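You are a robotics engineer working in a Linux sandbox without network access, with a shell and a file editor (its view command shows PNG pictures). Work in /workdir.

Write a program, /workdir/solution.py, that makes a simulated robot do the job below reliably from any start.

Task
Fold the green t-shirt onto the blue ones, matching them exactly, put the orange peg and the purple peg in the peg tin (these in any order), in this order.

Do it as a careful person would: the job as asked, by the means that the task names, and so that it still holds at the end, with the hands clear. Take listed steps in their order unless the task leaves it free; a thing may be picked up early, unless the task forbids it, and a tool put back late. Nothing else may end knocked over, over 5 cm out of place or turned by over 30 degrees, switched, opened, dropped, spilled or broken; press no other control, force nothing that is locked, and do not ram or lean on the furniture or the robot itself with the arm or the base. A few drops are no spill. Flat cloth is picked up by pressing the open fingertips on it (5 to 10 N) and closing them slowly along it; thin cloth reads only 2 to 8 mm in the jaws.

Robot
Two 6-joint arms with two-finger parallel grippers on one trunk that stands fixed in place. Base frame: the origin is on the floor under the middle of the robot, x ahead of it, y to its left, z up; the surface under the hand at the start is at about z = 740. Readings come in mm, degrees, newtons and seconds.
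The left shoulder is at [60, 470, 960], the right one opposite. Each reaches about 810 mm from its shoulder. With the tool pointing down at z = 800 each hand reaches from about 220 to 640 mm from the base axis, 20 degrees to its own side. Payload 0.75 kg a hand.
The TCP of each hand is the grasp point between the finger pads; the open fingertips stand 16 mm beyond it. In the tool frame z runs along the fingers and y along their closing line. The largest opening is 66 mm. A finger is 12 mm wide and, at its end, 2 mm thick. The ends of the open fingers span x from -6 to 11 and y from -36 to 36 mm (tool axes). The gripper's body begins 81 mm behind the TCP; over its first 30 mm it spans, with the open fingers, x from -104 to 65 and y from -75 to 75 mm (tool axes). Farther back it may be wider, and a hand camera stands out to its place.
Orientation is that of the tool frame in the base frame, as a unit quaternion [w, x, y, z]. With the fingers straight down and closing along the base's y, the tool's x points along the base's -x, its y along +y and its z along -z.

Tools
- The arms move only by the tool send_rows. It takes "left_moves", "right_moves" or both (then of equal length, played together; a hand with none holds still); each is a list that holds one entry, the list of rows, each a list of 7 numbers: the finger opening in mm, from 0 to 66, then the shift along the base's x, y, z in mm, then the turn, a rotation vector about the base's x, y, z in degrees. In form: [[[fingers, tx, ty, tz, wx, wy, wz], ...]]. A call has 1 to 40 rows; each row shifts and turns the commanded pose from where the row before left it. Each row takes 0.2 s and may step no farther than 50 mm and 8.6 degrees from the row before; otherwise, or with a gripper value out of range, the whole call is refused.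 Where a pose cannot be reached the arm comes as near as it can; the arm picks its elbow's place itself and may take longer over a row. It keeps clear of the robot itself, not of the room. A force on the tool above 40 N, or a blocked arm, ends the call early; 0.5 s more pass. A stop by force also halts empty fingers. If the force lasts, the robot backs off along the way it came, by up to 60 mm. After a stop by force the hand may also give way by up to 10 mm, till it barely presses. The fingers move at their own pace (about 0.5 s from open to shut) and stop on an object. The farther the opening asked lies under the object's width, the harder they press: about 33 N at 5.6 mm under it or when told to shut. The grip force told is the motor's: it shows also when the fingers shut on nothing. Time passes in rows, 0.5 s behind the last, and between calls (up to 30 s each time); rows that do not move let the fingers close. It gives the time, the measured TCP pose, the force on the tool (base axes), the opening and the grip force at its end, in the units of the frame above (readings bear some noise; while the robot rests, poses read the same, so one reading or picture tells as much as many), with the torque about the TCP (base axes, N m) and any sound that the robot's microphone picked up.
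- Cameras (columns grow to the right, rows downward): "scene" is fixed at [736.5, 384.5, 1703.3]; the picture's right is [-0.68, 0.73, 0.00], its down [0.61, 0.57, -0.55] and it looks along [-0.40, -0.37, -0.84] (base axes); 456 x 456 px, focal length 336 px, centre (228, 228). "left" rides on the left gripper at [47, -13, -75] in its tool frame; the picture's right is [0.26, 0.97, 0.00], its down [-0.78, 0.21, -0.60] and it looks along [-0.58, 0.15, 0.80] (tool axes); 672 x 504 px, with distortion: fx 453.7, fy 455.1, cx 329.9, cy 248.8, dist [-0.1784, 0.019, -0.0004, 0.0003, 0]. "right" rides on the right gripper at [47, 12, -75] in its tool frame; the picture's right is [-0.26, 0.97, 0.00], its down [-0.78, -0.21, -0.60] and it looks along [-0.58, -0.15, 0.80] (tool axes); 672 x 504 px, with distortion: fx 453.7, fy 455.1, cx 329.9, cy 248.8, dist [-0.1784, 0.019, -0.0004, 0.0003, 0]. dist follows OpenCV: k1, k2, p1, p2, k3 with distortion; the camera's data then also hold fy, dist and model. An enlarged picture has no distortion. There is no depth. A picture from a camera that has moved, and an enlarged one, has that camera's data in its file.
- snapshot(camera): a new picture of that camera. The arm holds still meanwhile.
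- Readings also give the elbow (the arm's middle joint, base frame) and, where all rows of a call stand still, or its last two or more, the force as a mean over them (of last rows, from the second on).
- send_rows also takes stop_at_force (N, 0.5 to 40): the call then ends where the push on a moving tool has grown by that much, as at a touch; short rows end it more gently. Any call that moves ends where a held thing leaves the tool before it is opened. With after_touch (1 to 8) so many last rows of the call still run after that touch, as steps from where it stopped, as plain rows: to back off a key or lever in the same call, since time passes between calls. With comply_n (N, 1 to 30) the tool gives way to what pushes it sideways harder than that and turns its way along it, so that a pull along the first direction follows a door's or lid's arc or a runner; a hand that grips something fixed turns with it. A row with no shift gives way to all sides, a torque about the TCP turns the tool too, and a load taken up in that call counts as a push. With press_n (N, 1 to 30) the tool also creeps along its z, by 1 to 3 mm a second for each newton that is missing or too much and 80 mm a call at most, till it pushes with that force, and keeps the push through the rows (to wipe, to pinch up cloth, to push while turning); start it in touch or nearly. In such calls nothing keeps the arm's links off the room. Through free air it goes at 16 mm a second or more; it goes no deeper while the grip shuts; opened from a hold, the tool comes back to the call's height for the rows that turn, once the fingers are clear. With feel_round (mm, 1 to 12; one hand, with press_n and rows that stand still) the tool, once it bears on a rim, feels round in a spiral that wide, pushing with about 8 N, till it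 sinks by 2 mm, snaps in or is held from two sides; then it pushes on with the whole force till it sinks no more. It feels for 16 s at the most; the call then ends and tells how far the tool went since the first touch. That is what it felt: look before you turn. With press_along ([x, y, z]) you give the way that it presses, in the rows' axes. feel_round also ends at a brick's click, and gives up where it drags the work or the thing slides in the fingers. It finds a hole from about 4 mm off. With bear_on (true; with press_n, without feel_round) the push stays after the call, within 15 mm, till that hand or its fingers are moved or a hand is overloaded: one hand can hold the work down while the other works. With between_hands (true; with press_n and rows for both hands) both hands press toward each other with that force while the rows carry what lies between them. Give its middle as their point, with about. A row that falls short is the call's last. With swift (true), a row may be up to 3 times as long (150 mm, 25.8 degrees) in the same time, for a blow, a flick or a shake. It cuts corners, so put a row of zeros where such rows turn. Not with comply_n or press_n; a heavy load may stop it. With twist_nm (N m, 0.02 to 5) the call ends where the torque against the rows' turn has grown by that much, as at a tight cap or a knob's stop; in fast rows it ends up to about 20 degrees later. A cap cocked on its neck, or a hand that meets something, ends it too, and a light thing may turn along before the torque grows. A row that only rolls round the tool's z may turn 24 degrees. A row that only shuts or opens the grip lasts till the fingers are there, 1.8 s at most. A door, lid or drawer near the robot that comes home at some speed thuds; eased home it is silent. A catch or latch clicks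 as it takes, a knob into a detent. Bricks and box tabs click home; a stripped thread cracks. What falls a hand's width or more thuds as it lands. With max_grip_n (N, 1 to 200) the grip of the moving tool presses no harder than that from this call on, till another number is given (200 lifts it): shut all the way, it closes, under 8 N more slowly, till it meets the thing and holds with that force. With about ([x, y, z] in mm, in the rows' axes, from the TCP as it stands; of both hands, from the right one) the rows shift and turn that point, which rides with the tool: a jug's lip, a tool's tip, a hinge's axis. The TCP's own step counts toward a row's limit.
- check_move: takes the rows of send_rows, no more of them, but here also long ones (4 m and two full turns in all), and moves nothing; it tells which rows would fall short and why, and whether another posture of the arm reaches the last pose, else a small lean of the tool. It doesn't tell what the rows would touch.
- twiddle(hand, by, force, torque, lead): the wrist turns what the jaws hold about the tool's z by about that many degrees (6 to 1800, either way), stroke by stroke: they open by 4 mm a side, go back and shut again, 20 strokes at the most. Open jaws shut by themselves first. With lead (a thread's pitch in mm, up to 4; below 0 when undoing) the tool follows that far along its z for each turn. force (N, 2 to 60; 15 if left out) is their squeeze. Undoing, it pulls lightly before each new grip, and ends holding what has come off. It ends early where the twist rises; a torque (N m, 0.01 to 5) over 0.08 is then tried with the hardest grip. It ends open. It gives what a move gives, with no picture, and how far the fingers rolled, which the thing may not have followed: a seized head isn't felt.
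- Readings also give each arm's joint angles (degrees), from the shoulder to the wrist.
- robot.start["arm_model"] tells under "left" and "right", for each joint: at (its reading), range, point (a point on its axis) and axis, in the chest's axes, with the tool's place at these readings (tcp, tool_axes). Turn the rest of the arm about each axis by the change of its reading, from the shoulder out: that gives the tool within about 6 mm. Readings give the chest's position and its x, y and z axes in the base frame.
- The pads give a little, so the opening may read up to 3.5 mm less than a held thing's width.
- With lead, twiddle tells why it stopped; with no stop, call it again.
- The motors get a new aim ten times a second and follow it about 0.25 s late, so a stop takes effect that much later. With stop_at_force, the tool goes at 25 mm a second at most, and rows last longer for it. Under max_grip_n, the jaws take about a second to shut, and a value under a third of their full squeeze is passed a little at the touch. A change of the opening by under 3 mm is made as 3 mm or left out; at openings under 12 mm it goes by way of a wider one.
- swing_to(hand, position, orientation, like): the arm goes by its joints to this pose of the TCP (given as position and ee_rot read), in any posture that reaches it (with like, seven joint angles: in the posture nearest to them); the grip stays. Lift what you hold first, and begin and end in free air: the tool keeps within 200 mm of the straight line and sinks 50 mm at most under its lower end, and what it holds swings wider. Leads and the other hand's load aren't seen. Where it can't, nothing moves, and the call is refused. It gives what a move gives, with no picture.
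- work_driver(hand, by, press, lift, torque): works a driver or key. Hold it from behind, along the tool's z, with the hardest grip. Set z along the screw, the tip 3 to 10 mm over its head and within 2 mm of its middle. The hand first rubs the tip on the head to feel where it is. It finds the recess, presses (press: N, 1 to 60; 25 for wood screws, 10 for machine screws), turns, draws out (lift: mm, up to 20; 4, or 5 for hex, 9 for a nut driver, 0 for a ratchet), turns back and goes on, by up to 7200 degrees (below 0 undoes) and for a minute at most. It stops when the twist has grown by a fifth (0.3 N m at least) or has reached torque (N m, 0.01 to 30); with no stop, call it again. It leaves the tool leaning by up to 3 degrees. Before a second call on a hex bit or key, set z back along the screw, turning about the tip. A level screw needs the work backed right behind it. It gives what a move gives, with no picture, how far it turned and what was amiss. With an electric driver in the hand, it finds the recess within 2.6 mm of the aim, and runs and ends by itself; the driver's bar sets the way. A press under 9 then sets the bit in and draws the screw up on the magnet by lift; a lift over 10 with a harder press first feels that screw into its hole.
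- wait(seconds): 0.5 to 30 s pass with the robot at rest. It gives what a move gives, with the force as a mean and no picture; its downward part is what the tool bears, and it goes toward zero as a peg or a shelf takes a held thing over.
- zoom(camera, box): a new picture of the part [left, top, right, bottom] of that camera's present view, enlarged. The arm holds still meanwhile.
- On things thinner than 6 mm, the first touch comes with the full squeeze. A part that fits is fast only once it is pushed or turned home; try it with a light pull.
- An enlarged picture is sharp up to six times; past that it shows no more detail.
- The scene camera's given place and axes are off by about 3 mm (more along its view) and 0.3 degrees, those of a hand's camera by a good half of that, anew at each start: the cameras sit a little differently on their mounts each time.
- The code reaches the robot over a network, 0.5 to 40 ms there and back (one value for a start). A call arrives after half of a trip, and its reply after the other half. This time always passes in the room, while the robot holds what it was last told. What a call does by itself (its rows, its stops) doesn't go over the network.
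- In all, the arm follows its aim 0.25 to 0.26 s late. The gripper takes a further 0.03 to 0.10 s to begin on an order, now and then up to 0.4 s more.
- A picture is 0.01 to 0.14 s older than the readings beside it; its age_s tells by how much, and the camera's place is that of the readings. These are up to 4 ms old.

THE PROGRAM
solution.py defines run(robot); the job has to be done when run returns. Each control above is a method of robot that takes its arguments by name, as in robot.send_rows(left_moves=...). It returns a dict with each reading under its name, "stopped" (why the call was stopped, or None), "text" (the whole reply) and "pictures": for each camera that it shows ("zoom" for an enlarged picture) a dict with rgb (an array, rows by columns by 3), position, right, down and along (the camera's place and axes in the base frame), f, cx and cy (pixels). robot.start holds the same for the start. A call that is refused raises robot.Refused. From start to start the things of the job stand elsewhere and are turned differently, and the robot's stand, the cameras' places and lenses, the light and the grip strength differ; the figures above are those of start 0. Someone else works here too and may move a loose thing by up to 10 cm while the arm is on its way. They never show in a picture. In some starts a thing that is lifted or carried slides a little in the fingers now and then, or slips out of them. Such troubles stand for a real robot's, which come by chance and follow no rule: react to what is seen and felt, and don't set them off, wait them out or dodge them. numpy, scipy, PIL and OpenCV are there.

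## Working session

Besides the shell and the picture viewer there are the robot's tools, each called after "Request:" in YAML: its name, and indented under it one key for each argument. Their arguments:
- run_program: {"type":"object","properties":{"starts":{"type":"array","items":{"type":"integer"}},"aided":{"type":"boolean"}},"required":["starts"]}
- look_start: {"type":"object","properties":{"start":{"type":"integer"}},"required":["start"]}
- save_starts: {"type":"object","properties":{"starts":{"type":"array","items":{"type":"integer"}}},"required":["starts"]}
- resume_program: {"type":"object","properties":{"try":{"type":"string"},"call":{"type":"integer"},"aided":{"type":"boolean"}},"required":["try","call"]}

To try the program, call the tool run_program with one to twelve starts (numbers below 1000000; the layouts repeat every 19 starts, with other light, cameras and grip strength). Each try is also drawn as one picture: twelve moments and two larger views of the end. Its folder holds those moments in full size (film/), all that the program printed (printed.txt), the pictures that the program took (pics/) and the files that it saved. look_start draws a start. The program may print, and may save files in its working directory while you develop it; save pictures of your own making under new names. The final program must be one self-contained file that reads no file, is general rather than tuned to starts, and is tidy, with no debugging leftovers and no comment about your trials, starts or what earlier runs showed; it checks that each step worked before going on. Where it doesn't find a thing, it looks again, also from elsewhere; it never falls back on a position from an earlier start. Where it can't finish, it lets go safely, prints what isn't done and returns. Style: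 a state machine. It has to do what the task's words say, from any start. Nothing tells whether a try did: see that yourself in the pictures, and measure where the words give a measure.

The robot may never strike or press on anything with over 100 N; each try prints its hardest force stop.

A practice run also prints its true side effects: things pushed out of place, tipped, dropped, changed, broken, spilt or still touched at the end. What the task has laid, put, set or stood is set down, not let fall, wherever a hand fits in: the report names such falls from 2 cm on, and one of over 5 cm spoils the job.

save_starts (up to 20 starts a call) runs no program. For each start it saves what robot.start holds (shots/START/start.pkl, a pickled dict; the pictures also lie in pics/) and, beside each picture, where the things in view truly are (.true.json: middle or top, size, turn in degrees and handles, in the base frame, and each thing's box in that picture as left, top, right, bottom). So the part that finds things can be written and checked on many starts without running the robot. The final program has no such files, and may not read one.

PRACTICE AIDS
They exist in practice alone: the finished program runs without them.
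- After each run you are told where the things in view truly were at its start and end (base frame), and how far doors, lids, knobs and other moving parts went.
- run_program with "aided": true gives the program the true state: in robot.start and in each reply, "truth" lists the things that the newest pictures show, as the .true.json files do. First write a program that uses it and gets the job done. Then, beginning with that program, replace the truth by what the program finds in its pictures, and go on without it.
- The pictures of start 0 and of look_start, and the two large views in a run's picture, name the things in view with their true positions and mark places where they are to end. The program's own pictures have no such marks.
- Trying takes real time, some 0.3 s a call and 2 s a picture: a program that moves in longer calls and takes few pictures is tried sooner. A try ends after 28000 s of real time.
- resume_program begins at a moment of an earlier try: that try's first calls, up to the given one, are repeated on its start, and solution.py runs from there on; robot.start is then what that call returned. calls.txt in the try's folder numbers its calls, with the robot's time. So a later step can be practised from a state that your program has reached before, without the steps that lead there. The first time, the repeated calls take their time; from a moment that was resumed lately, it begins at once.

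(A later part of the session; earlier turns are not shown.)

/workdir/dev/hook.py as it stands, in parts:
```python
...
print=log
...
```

Request:
run_program:
  starts: [304,305,306,307,309,310,311,312,316,317,318,319]

```text
start 304: the program ran to its end; ended at 322 s after 179 calls; force stops 0; side effects: none; picture: runs/031_start304/film.png
truly, at the start (base frame, mm): green t-shirt middle [413.0, -20.0, 742.0], its own corners (two of the hem, then the upper outer ends) [[182.0, -187.0, 742.0], [182.0, 146.0, 742.0], [528.0, 232.0, 743.0], [528.0, -272.0, 743.0]], the middle of its top edge [616.0, -20.0, 742.0], 100% lying open; orange peg middle [314.0, 396.0, 748.0], turned 149.0 degrees; wash tin top [575.0, -424.0, 744.0], turned -77.0 degrees; purple peg middle [386.0, 224.0, 748.0], turned -138.0 degrees; folded blue t-shirt middle [295.0, -439.0, 771.0], turned -93.0 degrees; folded blue t-shirt middle [293.0, -439.0, 750.0], turned -96.0 degrees; peg tin middle [575.0, -424.0, 762.0], turned -77.0 degrees
truly, at the end (base frame, mm): green t-shirt middle [298.0, -449.0, 796.0], its own corners (two of the hem, then the upper outer ends) [[383.0, -378.0, 787.0], [387.0, -498.0, 787.0], [335.0, -395.0, 792.0], [330.0, -458.0, 790.0]], the middle of its top edge [401.0, -434.0, 792.0], 26% lying open; orange peg middle [561.0, -425.0, 752.0], turned -81.0 degrees; wash tin top [573.0, -425.0, 744.0], turned -78.0 degrees; purple peg middle [592.0, -425.0, 752.0], turned 99.0 degrees; peg tin middle [573.0, -425.0, 762.0], turned -78.0 degrees; folded blue t-shirt middle [295.0, -443.0, 771.0], turned -94.0 degrees; folded blue t-shirt middle [293.0, -440.0, 750.0], turned -96.0 degrees; potted basil middle [797.0, -710.0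, 822.0], turned -90.0 degrees

start 305: the program ran to its end; ended at 327 s after 182 calls; force stops 0; side effects: none; picture: runs/031_start305/film.png
truly, at the start (base frame, mm): green t-shirt middle [424.0, -20.0, 742.0], its own corners (two of the hem, then the upper outer ends) [[193.0, -187.0, 742.0], [193.0, 146.0, 742.0], [539.0, 232.0, 743.0], [538.0, -272.0, 743.0]], the middle of its top edge [627.0, -20.0, 742.0], 100% lying open; orange peg middle [334.0, 308.0, 748.0], turned -90.0 degrees; wash tin top [569.0, -369.0, 744.0], turned -101.0 degrees; purple peg middle [605.0, 288.0, 748.0], turned -101.0 degrees; peg tin middle [569.0, -369.0, 762.0], turned -101.0 degrees; folded blue t-shirt middle [307.0, -436.0, 771.0], turned -89.0 degrees; folded blue t-shirt middle [305.0, -433.0, 750.0], turned -91.0 degrees
truly, at the end (base frame, mm): green t-shirt middle [310.0, -442.0, 796.0], its own corners (two of the hem, then the upper outer ends) [[406.0, -383.0, 788.0], [406.0, -480.0, 787.0], [336.0, -386.0, 796.0], [337.0, -464.0, 792.0]], the middle of its top edge [410.0, -424.0, 789.0], 25% lying open; orange peg middle [582.0, -374.0, 752.0], turned 77.0 degrees; wash tin top [566.0, -369.0, 744.0], turned -102.0 degrees; purple peg middle [555.0, -367.0, 752.0], turned 74.0 degrees; peg tin middle [566.0, -369.0, 762.0], turned -102.0 degrees; folded blue t-shirt middle [307.0, -436.0, 771.0], turned -89.0 degrees; folded blue t-shirt middle [305.0, -433.0, 750.0], turned -91.0 degrees; potted basil middle [797.0, -710.0, 822.0], turned -90.0 degrees

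start 306: the program ran to its end; ended at 292 s after 168 calls; force stops 0; side effects: none; picture: runs/031_start306/film.png
truly, at the start (base frame, mm): green t-shirt middle [413.0, -20.0, 742.0], its own corners (two of the hem, then the upper outer ends) [[181.0, -187.0, 742.0], [182.0, 146.0, 742.0], [528.0, 232.0, 743.0], [528.0, -273.0, 743.0]], the middle of its top edge [616.0, -20.0, 742.0], 100% lying open; orange peg middle [288.0, 395.0, 748.0], turned 141.0 degrees; wash tin top [592.0, -334.0, 744.0], turned -86.0 degrees; purple peg middle [367.0, 299.0, 748.0], turned -8.0 degrees; folded blue t-shirt middle [295.0, -422.0, 771.0], turned -92.0 degrees; folded blue t-shirt middle [294.0, -421.0, 750.0], turned -95.0 degrees; peg tin middle [592.0, -334.0, 762.0], turned -86.0 degrees
truly, at the end (base frame, mm): green t-shirt middle [299.0, -426.0, 796.0], its own corners (two of the hem, then the upper outer ends) [[398.0, -360.0, 808.0], [382.0, -453.0, 787.0], [334.0, -375.0, 798.0], [319.0, -445.0, 790.0]], the middle of its top edge [397.0, -418.0, 801.0], 26% lying open; orange peg middle [574.0, -336.0, 752.0], turned -89.0 degrees; wash tin top [587.0, -335.0, 744.0], turned -88.0 degrees; purple peg middle [606.0, -335.0, 752.0], turned -90.0 degrees; folded blue t-shirt middle [295.0, -422.0, 771.0], turned -92.0 degrees; folded blue t-shirt middle [294.0, -421.0, 750.0], turned -95.0 degrees; peg tin middle [587.0, -335.0, 762.0], turned -88.0 degrees

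start 307: the program ran to its end; ended at 330 s after 196 calls; force stops 0; side effects: none; picture: runs/031_start307/film.png
truly, at the start (base frame, mm): green t-shirt middle [417.0, -95.0, 742.0], its own corners (two of the hem, then the upper outer ends) [[182.0, -257.0, 742.0], [189.0, 76.0, 742.0], [537.0, 155.0, 743.0], [527.0, -350.0, 743.0]], the middle of its top edge [620.0, -99.0, 742.0], 100% lying open; orange peg middle [329.0, 299.0, 748.0], turned -2.0 degrees; wash tin top [598.0, -514.0, 744.0], turned -73.0 degrees; purple peg middle [210.0, 186.0, 748.0], turned -177.0 degrees; peg tin middle [598.0, -514.0, 762.0], turned -73.0 degrees; folded blue t-shirt middle [308.0, -574.0, 771.0], turned -90.0 degrees; folded blue t-shirt middle [306.0, -572.0, 750.0], turned -93.0 degrees
truly, at the end (base frame, mm): green t-shirt middle [307.0, -584.0, 795.0], its own corners (two of the hem, then the upper outer ends) [[413.0, -515.0, 788.0], [395.0, -619.0, 790.0], [334.0, -557.0, 786.0], [331.0, -615.0, 794.0]], the middle of its top edge [405.0, -579.0, 798.0], 28% lying open; orange peg middle [617.0, -511.0, 752.0], turned -65.0 degrees; wash tin top [593.0, -515.0, 744.0], turned -74.0 degrees; purple peg middle [580.0, -520.0, 752.0], turned 106.0 degrees; folded blue t-shirt middle [308.0, -574.0, 771.0], turned -90.0 degrees; folded blue t-shirt middle [306.0, -572.0, 750.0], turned -93.0 degrees; peg tin middle [593.0, -515.0, 762.0], turned -74.0 degrees; potted basil middle [797.0, -810.0, 822.0], turned -90.0 degrees

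start 309: the program ran to its end; ended at 326 s after 185 calls; force stops 0; side effects: none; picture: runs/031_start309/film.png
truly, at the start (base frame, mm): green t-shirt middle [413.0, -120.0, 742.0], its own corners (two of the hem, then the upper outer ends) [[181.0, -287.0, 742.0], [182.0, 46.0, 742.0], [528.0, 132.0, 743.0], [528.0, -373.0, 743.0]], the middle of its top edge [616.0, -120.0, 742.0], 100% lying open; orange peg middle [336.0, 382.0, 748.0], turned -137.0 degrees; wash tin top [509.0, -520.0, 744.0], turned -89.0 degrees; purple peg middle [229.0, 132.0, 748.0], turned -179.0 degrees; folded blue t-shirt middle [299.0, -535.0, 771.0], turned -96.0 degrees; folded blue t-shirt middle [297.0, -537.0, 750.0], turned -98.0 degrees; peg tin middle [509.0, -520.0, 762.0], turned -89.0 degrees
truly, at the end (base frame, mm): green t-shirt middle [296.0, -547.0, 796.0], its own corners (two of the hem, then the upper outer ends) [[393.0, -499.0, 788.0], [371.0, -626.0, 795.0], [317.0, -493.0, 792.0], [338.0, -564.0, 792.0]], the middle of its top edge [404.0, -543.0, 786.0], 27% lying open; orange peg middle [496.0, -511.0, 752.0], turned 88.0 degrees; wash tin top [509.0, -520.0, 744.0], turned -89.0 degrees; purple peg middle [519.0, -517.0, 752.0], turned 91.0 degrees; peg tin middle [509.0, -520.0, 762.0], turned -89.0 degrees; folded blue t-shirt middle [299.0, -535.0, 771.0], turned -96.0 degrees; folded blue t-shirt middle [297.0, -537.0, 750.0], turned -98.0 degrees; potted basil middle [797.0, -810.0, 822.0], turned -90.0 degrees

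start 310: the program ran to its end; ended at 337 s after 201 calls; force stops 0; side effects: none; picture: runs/031_start310/film.png
truly, at the start (base frame, mm): green t-shirt middle [463.0, -120.0, 742.0], its own corners (two of the hem, then the upper outer ends) [[231.0, -287.0, 742.0], [232.0, 46.0, 742.0], [578.0, 132.0, 743.0], [578.0, -373.0, 743.0]], the middle of its top edge [666.0, -120.0, 742.0], 100% lying open; orange peg middle [288.0, 130.0, 748.0], turned 6.0 degrees; wash tin top [663.0, -448.0, 744.0], turned -58.0 degrees; purple peg middle [430.0, 161.0, 748.0], turned -80.0 degrees; folded blue t-shirt middle [345.0, -565.0, 771.0], turned -92.0 degrees; folded blue t-shirt middle [344.0, -564.0, 750.0], turned -94.0 degrees; peg tin middle [663.0, -448.0, 762.0], turned -58.0 degrees
truly, at the end (base frame, mm): green t-shirt middle [339.0, -580.0, 795.0], its own corners (two of the hem, then the upper outer ends) [[441.0, -520.0, 788.0], [421.0, -616.0, 791.0], [375.0, -528.0, 797.0], [370.0, -605.0, 790.0]], the middle of its top edge [445.0, -580.0, 793.0], 27% lying open; orange peg middle [677.0, -442.0, 752.0], turned -65.0 degrees; wash tin top [660.0, -450.0, 744.0], turned -59.0 degrees; purple peg middle [655.0, -455.0, 752.0], turned 119.0 degrees; peg tin middle [660.0, -450.0, 762.0], turned -59.0 degrees; folded blue t-shirt middle [345.0, -565.0, 771.0], turned -92.0 degrees; folded blue t-shirt middle [344.0, -564.0, 750.0], turned -94.0 degrees

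start 311: the program ran to its end; ended at 118 s after 73 calls; force stops 0; side effects: none; picture: runs/031_start311/film.png
truly, at the start (base frame, mm): green t-shirt middle [435.0, -7.0, 742.0], its own corners (two of the hem, then the upper outer ends) [[203.0, -172.0, 742.0], [205.0, 161.0, 742.0], [551.0, 244.0, 743.0], [549.0, -260.0, 743.0]], the middle of its top edge [638.0, -8.0, 742.0], 100% lying open; orange peg middle [250.0, 306.0, 748.0], turned -179.0 degrees; wash tin top [619.0, -385.0, 744.0], turned -119.0 degrees; purple peg middle [396.0, 241.0, 748.0], turned -29.0 degrees; folded blue t-shirt middle [299.0, -388.0, 771.0], turned -86.0 degrees; folded blue t-shirt middle [300.0, -382.0, 750.0], turned -89.0 degrees
truly, at the end (base frame, mm): green t-shirt middle [528.0, -3.0, 754.0], its own corners (two of the hem, then the upper outer ends) [[627.0, -66.0, 765.0], [620.0, 39.0, 759.0], [552.0, -50.0, 761.0], [552.0, 22.0, 754.0]], the middle of its top edge [634.0, -7.0, 742.0], 26% lying open; orange peg middle [250.0, 306.0, 748.0], turned -179.0 degrees; wash tin top [619.0, -385.0, 744.0], turned -119.0 degrees; purple peg middle [396.0, 241.0, 748.0], turned -29.0 degrees; folded blue t-shirt middle [299.0, -388.0, 771.0], turned -86.0 degrees; folded blue t-shirt middle [300.0, -382.0, 750.0], turned -89.0 degrees; peg tin middle [619.0, -385.0, 762.0], turned -119.0 degrees

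start 312: the program ran to its end; ended at 324 s after 188 calls; force stops 0; side effects: none; picture: runs/031_start312/film.png
truly, at the start (base frame, mm): green t-shirt middle [413.0, -20.0, 742.0], its own corners (two of the hem, then the upper outer ends) [[181.0, -187.0, 742.0], [182.0, 146.0, 742.0], [528.0, 232.0, 743.0], [528.0, -273.0, 743.0]], the middle of its top edge [616.0, -20.0, 742.0], 100% lying open; orange peg middle [311.0, 220.0, 748.0], turned 22.0 degrees; wash tin top [560.0, -358.0, 744.0], turned -89.0 degrees; purple peg middle [409.0, 325.0, 748.0], turned -80.0 degrees; peg tin middle [560.0, -358.0, 762.0], turned -89.0 degrees; folded blue t-shirt middle [304.0, -436.0, 771.0], turned -93.0 degrees; folded blue t-shirt middle [303.0, -436.0, 750.0], turned -96.0 degrees
truly, at the end (base frame, mm): green t-shirt middle [312.0, -451.0, 795.0], its own corners (two of the hem, then the upper outer ends) [[407.0, -385.0, 791.0], [406.0, -515.0, 784.0], [346.0, -391.0, 791.0], [342.0, -459.0, 789.0]], the middle of its top edge [417.0, -446.0, 788.0], 28% lying open; orange peg middle [547.0, -358.0, 752.0], turned -92.0 degrees; wash tin top [560.0, -358.0, 744.0], turned -90.0 degrees; purple peg middle [572.0, -353.0, 752.0], turned 91.0 degrees; peg tin middle [560.0, -358.0, 762.0], turned -90.0 degrees; folded blue t-shirt middle [304.0, -436.0, 771.0], turned -93.0 degrees; folded blue t-shirt middle [303.0, -436.0, 750.0], turned -96.0 degrees; potted basil middle [797.0, -710.0, 822.0], turned -90.0 degrees

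start 316: the program ran to its end; ended at 354 s after 210 calls; force stops 0; side effects: none; picture: runs/031_start316/film.png
truly, at the start (base frame, mm): green t-shirt middle [413.0, -20.0, 742.0], its own corners (two of the hem, then the upper outer ends) [[182.0, -187.0, 742.0], [182.0, 146.0, 742.0], [528.0, 232.0, 743.0], [528.0, -272.0, 743.0]], the middle of its top edge [616.0, -20.0, 742.0], 100% lying open; orange peg middle [284.0, 188.0, 748.0], turned 148.0 degrees; wash tin top [559.0, -361.0, 744.0], turned -90.0 degrees; purple peg middle [538.0, 329.0, 748.0], turned 50.0 degrees; peg tin middle [559.0, -361.0, 762.0], turned -90.0 degrees; folded blue t-shirt middle [295.0, -390.0, 771.0], turned -89.0 degrees; folded blue t-shirt middle [293.0, -387.0, 750.0], turned -92.0 degrees; potted basil middle [797.0, -710.0, 822.0], turned -90.0 degrees
truly, at the end (base frame, mm): green t-shirt middle [299.0, -384.0, 795.0], its own corners (two of the hem, then the upper outer ends) [[379.0, -303.0, 790.0], [382.0, -431.0, 787.0], [339.0, -320.0, 796.0], [343.0, -413.0, 792.0]], the middle of its top edge [408.0, -380.0, 782.0], 26% lying open; orange peg middle [569.0, -360.0, 752.0], turned -90.0 degrees; wash tin top [559.0, -361.0, 744.0], turned -90.0 degrees; purple peg middle [540.0, -366.0, 752.0], turned -87.0 degrees; folded blue t-shirt middle [295.0, -390.0, 771.0], turned -89.0 degrees; folded blue t-shirt middle [293.0, -387.0, 750.0], turned -92.0 degrees; peg tin middle [559.0, -361.0, 762.0], turned -90.0 degrees

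start 317: the program ran to its end; ended at 333 s after 201 calls; force stops 0; side effects: none; picture: runs/031_start317/film.png
truly, at the start (base frame, mm): green t-shirt middle [485.0, -169.0, 742.0], its own corners (two of the hem, then the upper outer ends) [[250.0, -330.0, 742.0], [257.0, 2.0, 742.0], [606.0, 80.0, 743.0], [594.0, -424.0, 743.0]], the middle of its top edge [688.0, -174.0, 742.0], 100% lying open; orange peg middle [401.0, 99.0, 748.0], turned 128.0 degrees; wash tin top [652.0, -477.0, 744.0], turned -83.0 degrees; purple peg middle [359.0, 218.0, 748.0], turned -62.0 degrees; folded blue t-shirt middle [358.0, -564.0, 771.0], turned -89.0 degrees; folded blue t-shirt middle [356.0, -561.0, 750.0], turned -91.0 degrees; peg tin middle [652.0, -477.0, 762.0], turned -83.0 degrees
truly, at the end (base frame, mm): green t-shirt middle [345.0, -558.0, 795.0], its own corners (two of the hem, then the upper outer ends) [[443.0, -493.0, 789.0], [433.0, -621.0, 792.0], [376.0, -499.0, 799.0], [373.0, -567.0, 791.0]], the middle of its top edge [454.0, -549.0, 788.0], 27% lying open; orange peg middle [638.0, -479.0, 752.0], turned -84.0 degrees; wash tin top [651.0, -477.0, 744.0], turned -83.0 degrees; purple peg middle [665.0, -477.0, 752.0], turned 100.0 degrees; peg tin middle [651.0, -477.0, 762.0], turned -83.0 degrees; folded blue t-shirt middle [358.0, -564.0, 771.0], turned -89.0 degrees; folded blue t-shirt middle [356.0, -561.0, 750.0], turned -91.0 degrees

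start 318: the program ran to its end; ended at 167 s after 102 calls; force stops 0; side effects: none; picture: runs/031_start318/film.png
truly, at the start (base frame, mm): green t-shirt middle [443.0, -56.0, 742.0], its own corners (two of the hem, then the upper outer ends) [[195.0, -197.0, 742.0], [230.0, 134.0, 742.0], [584.0, 183.0, 743.0], [531.0, -319.0, 743.0]], the middle of its top edge [645.0, -77.0, 742.0], 100% lying open; orange peg middle [288.0, 283.0, 748.0], turned 65.0 degrees; wash tin top [522.0, -514.0, 744.0], turned -69.0 degrees; purple peg middle [469.0, 214.0, 748.0], turned -121.0 degrees; peg tin middle [522.0, -514.0, 762.0], turned -69.0 degrees; folded blue t-shirt middle [304.0, -519.0, 771.0], turned -84.0 degrees; folded blue t-shirt middle [305.0, -512.0, 750.0], turned -87.0 degrees
truly, at the end (base frame, mm): green t-shirt middle [531.0, -1.0, 754.0], its own corners (two of the hem, then the upper outer ends) [[621.0, -62.0, 755.0], [628.0, 29.0, 754.0], [550.0, -63.0, 756.0], [551.0, 23.0, 755.0]], the middle of its top edge [637.0, -6.0, 742.0], 26% lying open; orange peg middle [288.0, 283.0, 748.0], turned 65.0 degrees; wash tin top [522.0, -514.0, 744.0], turned -69.0 degrees; purple peg middle [444.0, 302.0, 748.0], turned -120.0 degrees; folded blue t-shirt middle [304.0, -519.0, 771.0], turned -84.0 degrees; folded blue t-shirt middle [305.0, -512.0, 750.0], turned -87.0 degrees; peg tin middle [522.0, -514.0, 762.0], turned -69.0 degrees

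start 319: the program ran to its end; ended at 299 s after 181 calls; force stops 0; side effects: none; picture: runs/031_start319/film.png
truly, at the start (base frame, mm): green t-shirt middle [413.0, -120.0, 742.0], its own corners (two of the hem, then the upper outer ends) [[181.0, -287.0, 742.0], [182.0, 46.0, 742.0], [528.0, 132.0, 743.0], [528.0, -373.0, 743.0]], the middle of its top edge [616.0, -120.0, 742.0], 100% lying open; orange peg middle [354.0, 138.0, 748.0], turned -2.0 degrees; wash tin top [532.0, -481.0, 744.0], turned -78.0 degrees; purple peg middle [423.0, 241.0, 748.0], turned -148.0 degrees; folded blue t-shirt middle [295.0, -513.0, 771.0], turned -93.0 degrees; peg tin middle [532.0, -481.0, 762.0], turned -78.0 degrees; folded blue t-shirt middle [293.0, -513.0, 750.0], turned -96.0 degrees
truly, at the end (base frame, mm): green t-shirt middle [300.0, -500.0, 795.0], its own corners (two of the hem, then the upper outer ends) [[406.0, -459.0, 787.0], [388.0, -567.0, 788.0], [342.0, -444.0, 799.0], [316.0, -528.0, 791.0]], the middle of its top edge [404.0, -505.0, 789.0], 26% lying open; orange peg middle [542.0, -480.0, 752.0], turned -77.0 degrees; wash tin top [531.0, -481.0, 744.0], turned -79.0 degrees; purple peg middle [517.0, -485.0, 752.0], turned 98.0 degrees; peg tin middle [531.0, -481.0, 762.0], turned -79.0 degrees; folded blue t-shirt middle [295.0, -513.0, 771.0], turned -93.0 degrees; folded blue t-shirt middle [293.0, -513.0, 750.0], turned -96.0 degrees
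```

```bash
cd /workdir; for s in 311 318; do tail -7 runs/031_start$s/log.txt | cut -c1-200; done; grep -H "STOP\|None\b.*prior\|SEE shift None\|SEE edge None\|CAL False\|False\|TROUBLE" runs/031_*/log.txt | grep -v "true None None$" | cut -c6-200; grep -H "SEE end" runs/031_*/log.txt | cut -c6-130; python3 dev/seq.py 031 - 300x6 end:0
```

```text
 113.3   travel<find_shirt r tip=[ 331. -139.  991.] e=[1. 1. 1.] Fz=-2 w=66.0 
 113.3 SEE strip None
 115.1   travel<find_shirt r tip=[330. -20. 993.] e=[0. 0. 3.] Fz=0 w=66.0 
 115.1 SEE strip None
 117.8   travel<find_shirt r tip=[ 330. -309.  993.] e=[0. 1. 3.] Fz=1 w=66.0 
 117.8 SEE strip None
 117.8 TROUBLE the shirt is not to be seen ['folding the green t-shirt neatly onto the blue ones', 'putting the orange peg in the tin', 'putting the purple peg in the tin']
 162.0   travel<find_shirt r tip=[ 334. -139.  990.] e=[4. 1. 0.] Fz=-1 w=65.9 
 162.0 SEE strip None
 163.9   travel<find_shirt r tip=[331. -17. 989.] e=[ 1.  3. -1.] Fz=-2 w=65.9 
 163.9 SEE strip None
 166.7   travel<find_shirt r tip=[ 328. -309.  995.] e=[-2.  1.  5.] Fz=0 w=65.9 
 166.7 SEE strip None
 166.7 TROUBLE the shirt is not to be seen ['folding the green t-shirt neatly onto the blue ones', 'putting the orange peg in the tin', 'putting the purple peg in the tin']
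031_start304/log.txt: 225.7 IN TIN orange False None
031_start305/log.txt: 262.2 IN TIN purple False None
031_start306/log.txt: 226.1 IN TIN orange False None
031_start307/log.txt: 270.9 IN TIN purple False None
031_start307/log.txt: 289.9   touch_down<set_peg l tip=[333.  -3. 756.] e=[0. 0. 0.] Fz=-0 w=0.0 STOP stopped in row 1 (left hand): the held thing left the tool; the commanded pose is now the mea
031_start309/log.txt: 265.0 IN TIN orange False None
031_start310/log.txt: 275.4 IN TIN purple False None
031_start311/log.txt: 117.8 TROUBLE the shirt is not to be seen ['folding the green t-shirt neatly onto the blue ones', 'putting the orange peg in the tin', 'putting the purple peg in the tin']
031_start312/log.txt: 262.8 IN TIN orange False None
031_start316/log.txt: 290.5 IN TIN purple False None
031_start317/log.txt: 270.3 IN TIN orange False None
031_start318/log.txt: 166.7 TROUBLE the shirt is not to be seen ['folding the green t-shirt neatly onto the blue ones', 'putting the orange peg in the tin', 'putting the purple peg in the tin']
031_start319/log.txt: 239.9 IN TIN purple False None
031_start304/log.txt: 167.8 SEE end overhang(near,right,far,left) [-8. 13.  3.  5.] size [223. 207.]   
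031_start305/log.txt: 197.7 SEE end overhang(near,right,far,left) [-3.  3. -5.  5.] size [221. 196.]   
031_start306/log.txt: 170.8 SEE end overhang(near,right,far,left) [-17.   7.   1.  -1.] size [213. 194.]   
031_start307/log.txt: 212.5 SEE end overhang(near,right,far,left) [-3. -3. -7. 14.] size [220. 200.]   
031_start309/log.txt: 207.0 SEE end overhang(near,right,far,left) [-6.  7. -5.  0.] size [219. 196.]   
031_start310/log.txt: 217.2 SEE end overhang(near,right,far,left) [-6.  0.  3.  2.] size [226. 191.]   
031_start312/log.txt: 201.0 SEE end overhang(near,right,far,left) [-16.  15.   8.   2.] size [220. 206.]   
031_start316/log.txt: 229.4 SEE end overhang(near,right,far,left) [-8. -6. 10. 12.] size [231. 195.]   
031_start317/log.txt: 211.7 SEE end overhang(near,right,far,left) [-1. -1. -8.  8.] size [221. 195.]   
031_start319/log.txt: 185.8 SEE end overhang(near,right,far,left) [-12.  -3.   4.   9.] size [221. 195.]   
```

View /workdir/pics/v.png

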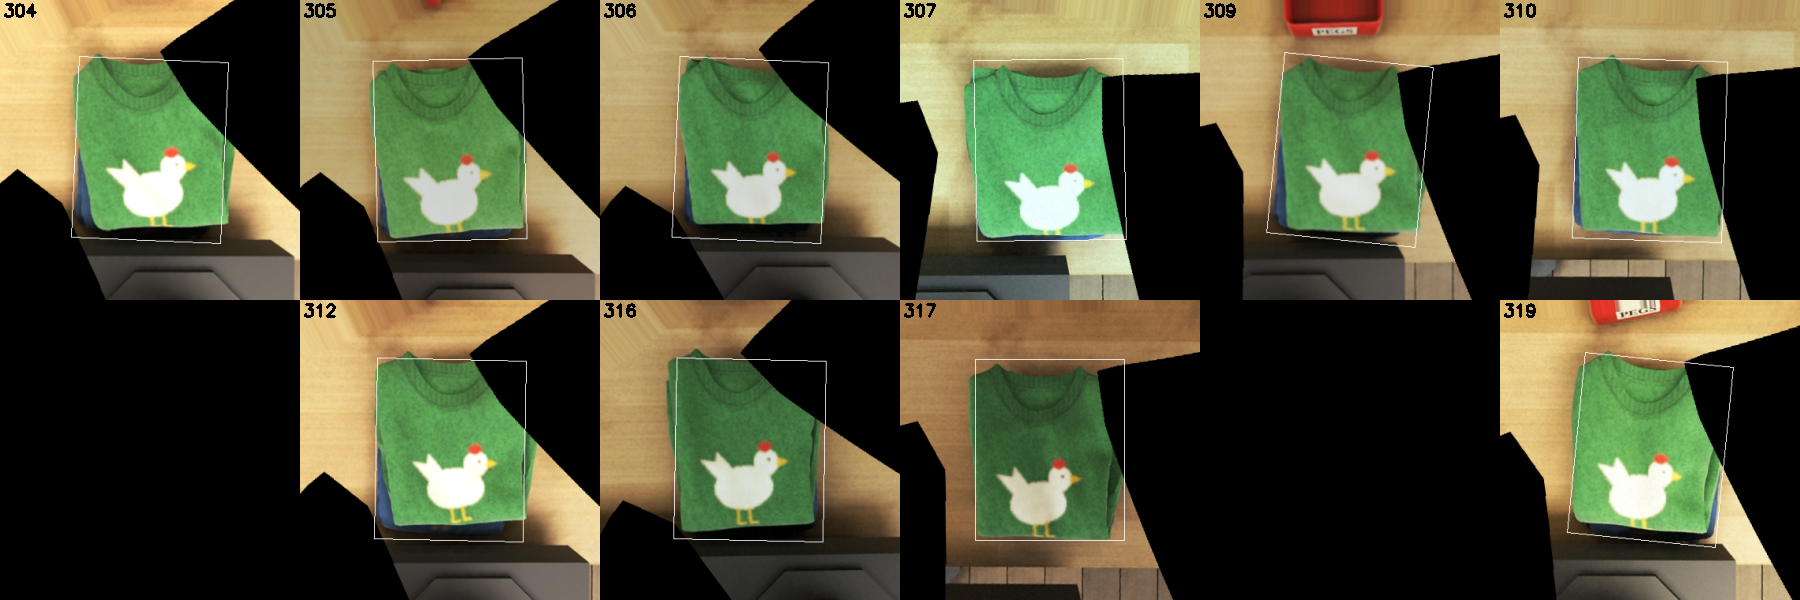

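```bash
cd /workdir; ls runs/031_start304/film; python3 -c "
from PIL import Image; print(Image.open('runs/031_start304/film.png').size)"; grep -A12 "held thing left" runs/031_start307/log.txt | cut -c1-130;  grep -h -B4 "held thing left" runs/031_start307/log.txt | cut -c1-130; grep -H "tin again\|stow_peg<run.*press" runs/031_*/log.txt | cut -c15-110 | sed 's/.log.txt//; s/| true.*//' | head -40
```

```text
00_0s.png
01_22s.png
02_42s.png
03_65s.png
04_85s.png
05_101s.png
06_124s.png
07_148s.png
08_184s.png
09_234s.png
10_283s.png
11_322s.png
(1280, 1000)
 289.9   touch_down<set_peg l tip=[333.  -3. 756.] e=[0. 0. 0.] Fz=-0 w=0.0 STOP stopped in row 1 (left hand): the held thing left
 291.0   let_go<run l tip=[333.  -3. 756.] e=[ 0.  0. -0.] Fz=-0 w=24.1 
 292.8   let_go<run l tip=[335.  -7. 869.] e=[ 3. -3. -2.] Fz=-2 w=24.1 
 292.8 STATE FETCH_PEG call 175
 296.9   park<find_peg l tip=[296. 702. 948.] e=[ 2. -1.  8.] Fz=-2 w=24.1 
 296.9 SEE purple scene (334,-1,4.7) | true None None
 296.9 STATE STOW_PEG call 177
 298.9   park<find_tin r tip=[ 467. -616.  937.] e=[ 3.  1. -3.] Fz=-1 w=66.1 
 298.9 SEE red scene (602,-523,-73.5) | true None None
 303.0   travel<pick_peg r tip=[337.  -4. 809.] e=[ 3. -3. -9.] Fz=1 w=46.1 
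 303.9   pick_peg<stow_peg r tip=[334.  -1. 790.] e=[ 0. -0. -3.] Fz=1 w=46.1 
 303.9 SEE purple hand (330,3,4.5) | true None None
 305.0   pick_peg<stow_peg r tip=[329.   2. 771.] e=[-0. -2. -2.] Fz=1 w=46.1 
 281.7   touch_down<pick_peg l tip=[285. 422. 748.] e=[ 4. -1.  0.] Fz=4 w=45.8 press 
 283.9   pick_peg<fetch_peg l tip=[286. 423. 754.] e=[ 5. -0.  2.] Fz=1 w=12.8 
 285.4   pick_peg<fetch_peg l tip=[289. 422. 793.] e=[ 9. -1.  3.] Fz=-4 w=12.8 
 289.0   set_peg<fetch_peg l tip=[332.  -2. 756.] e=[ -8.  -2. -22.] Fz=2 w=12.8 
 289.9   touch_down<set_peg l tip=[333.  -3. 756.] e=[0. 0. 0.] Fz=-0 w=0.0 STOP stopped in row 1 (left hand): the held thing left
304: 215.9 SEE tin again (578,-420,-78.6) prior (582,-420,-77.0) 
304: 222.2   stow_peg<run r tip=[ 589. -419.  754.] e=[ 1. -1.  3.] Fz=6 w=14.1 press 
304: 225.7 SEE tin again (579,-420,-77.5) prior (578,-420,-78.6) 
304: 309.0 SEE tin again (579,-418,-80.4) prior (582,-420,-77.4) 
304: 315.3   stow_peg<run r tip=[ 569. -421.  754.] e=[ 0. -1.  2.] Fz=6 w=13.9 press 
304: 318.6 SEE tin again (577,-420,-78.6) prior (579,-418,-80.4) 
305: 252.6 SEE tin again (563,-371,-102.0) prior (567,-370,-100.7) 
305: 258.9   stow_peg<run r tip=[ 572. -374.  747.] e=[-1. -1.  0.] Fz=1 w=13.9 press 
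305: 262.2 SEE tin again (564,-371,-102.0) prior (563,-371,-102.0) 
305: 313.6 SEE tin again (562,-369,-105.3) prior (567,-370,-101.3) 
305: 319.9   stow_peg<run r tip=[ 553. -367.  751.] e=[-0. -0.  0.] Fz=0 w=14.2 press 
305: 323.2 SEE tin again (561,-371,-102.4) prior (562,-369,-105.3) 
306: 216.4 SEE tin again (586,-330,-86.0) prior (585,-331,-86.1) 
306: 222.7   stow_peg<run r tip=[ 596. -330.  748.] e=[ 1. -1.  9.] Fz=12 w=13.9 press 
306: 226.1 SEE tin again (584,-331,-86.9) prior (586,-330,-86.0) 
306: 277.2 SEE tin again (581,-332,-88.5) prior (585,-331,-86.1) 
306: 283.5   stow_peg<run r tip=[ 571. -333.  748.] e=[-0. -1.  1.] Fz=4 w=13.9 press 
306: 286.8 SEE tin again (579,-332,-88.7) prior (581,-332,-88.5) 
307: 261.5 SEE tin again (596,-521,-75.0) prior (602,-523,-73.5) 
307: 267.9   stow_peg<run r tip=[ 604. -518.  745.] e=[-2.  1.  2.] Fz=5 w=13.9 press 
307: 270.9 SEE tin again (597,-519,-73.5) prior (596,-521,-75.0) 
307: 317.9 SEE tin again (597,-520,-73.9) prior (602,-523,-73.5) 
307: 324.2   stow_peg<run r tip=[ 585. -522.  747.] e=[-2.  0.  0.] Fz=3 w=13.9 press 
307: 327.6 SEE tin again (592,-520,-74.0) prior (597,-520,-73.9) 
309: 255.5 SEE tin again (510,-520,-88.7) prior (510,-520,-88.5) 
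309: 261.8   stow_peg<run r tip=[ 520. -520.  761.] e=[ 1. -0.  0.] Fz=1 w=13.9 press 
309: 265.0 SEE tin again (510,-518,-88.4) prior (510,-520,-88.7) 
309: 313.7 SEE tin again (507,-518,-91.7) prior (510,-520,-88.6) 
309: 320.0   stow_peg<run r tip=[ 497. -520.  764.] e=[-0. -2.  0.] Fz=3 w=13.9 press 
309: 322.9 SEE tin again (510,-518,-88.4) prior (507,-518,-91.7) 
310: 265.9 SEE tin again (656,-449,-59.3) prior (655,-453,-57.9) 
310: 272.1   stow_peg<run r tip=[ 666. -444.  753.] e=[1. 0. 3.] Fz=6 w=13.9 press 
310: 275.4 SEE tin again (657,-449,-58.3) prior (656,-449,-59.3) 
310: 323.9 SEE tin again (656,-448,-60.8) prior (656,-453,-58.0) 
310: 330.3   stow_peg<run r tip=[ 651. -452.  750.] e=[3. 0. 2.] Fz=5 w=14.2 press 
310: 333.6 SEE tin again (652,-450,-59.8) prior (656,-448,-60.8) 
312: 253.2 SEE tin again (563,-354,-89.0) prior (567,-355,-88.9) 
312: 259.5   stow_peg<run r tip=[ 574. -353.  754.] e=[1. 0. 4.] Fz=7 w=13.8 press 
312: 262.8 SEE tin again (564,-352,-89.3) prior (563,-354,-89.0) 
312: 310.5 SEE tin again (562,-352,-91.8) prior (567,-355,-89.0) 
```

View /workdir/runs/031_start304/film.png

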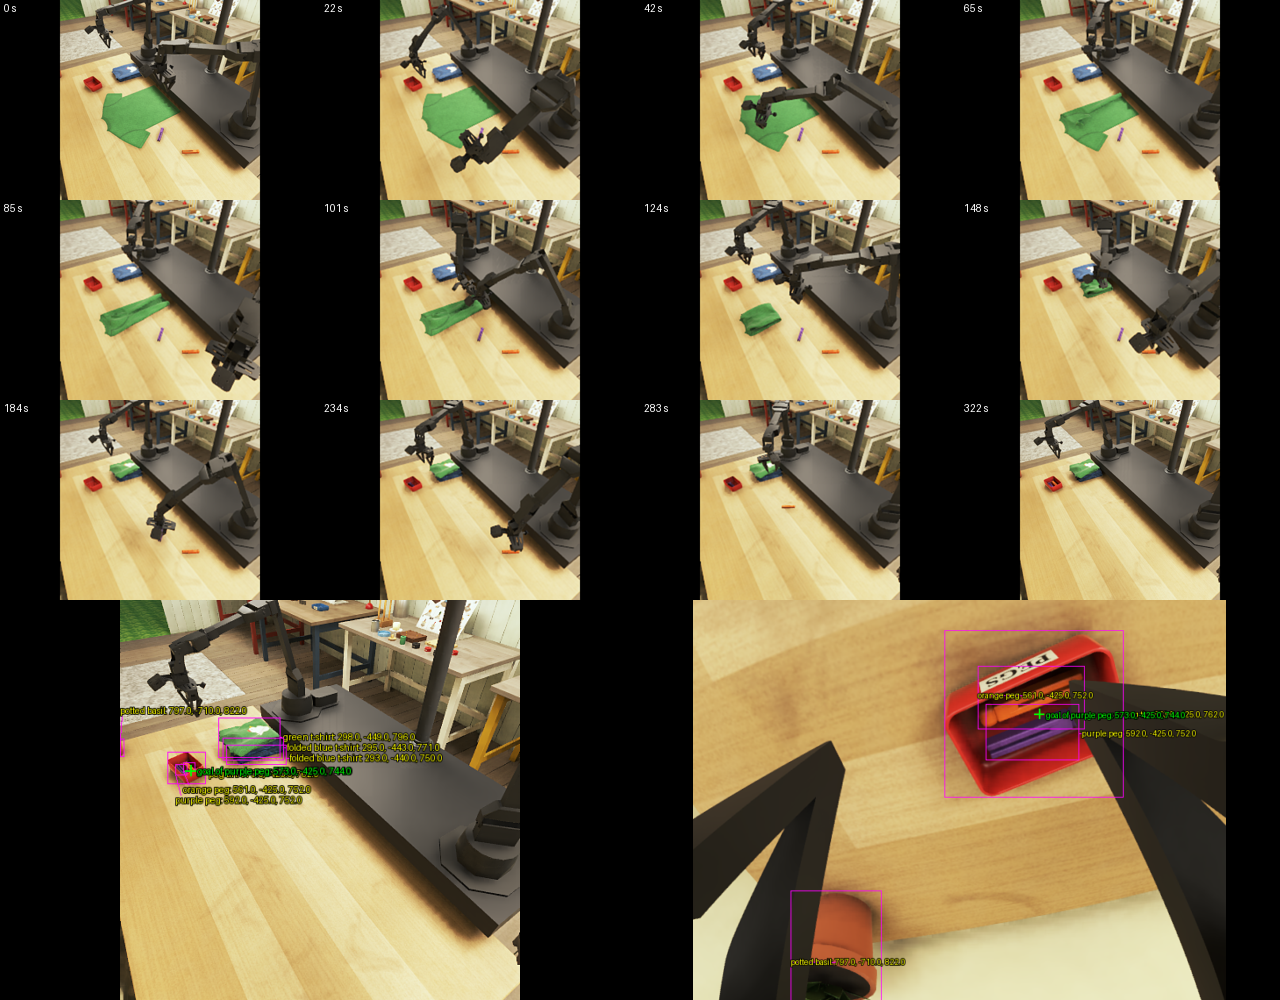

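```bash
cd /workdir; wc -l dev/*.py
```

```text
    42 dev/cal.py
    82 dev/design.py
     2 dev/e.py
    60 dev/fake.py
   114 dev/hook.py
    25 dev/kin.py
    14 dev/lay.py
   267 dev/lib.py
     8 dev/lib0.py
  1281 dev/main.py
    13 dev/multi.py
    15 dev/off.py
   100 dev/p1_base.py
   325 dev/p2_see.py
   325 dev/p3_move.py
   531 dev/p4_job.py
    37 dev/probe.py
    33 dev/recal.py
     7 dev/rs.py
    11 dev/sep.py
    20 dev/seq.py
     8 dev/show.py
    16 dev/stg.py
    34 dev/view.py
    11 dev/vv.py
    14 dev/wid.py
  3395 total
```

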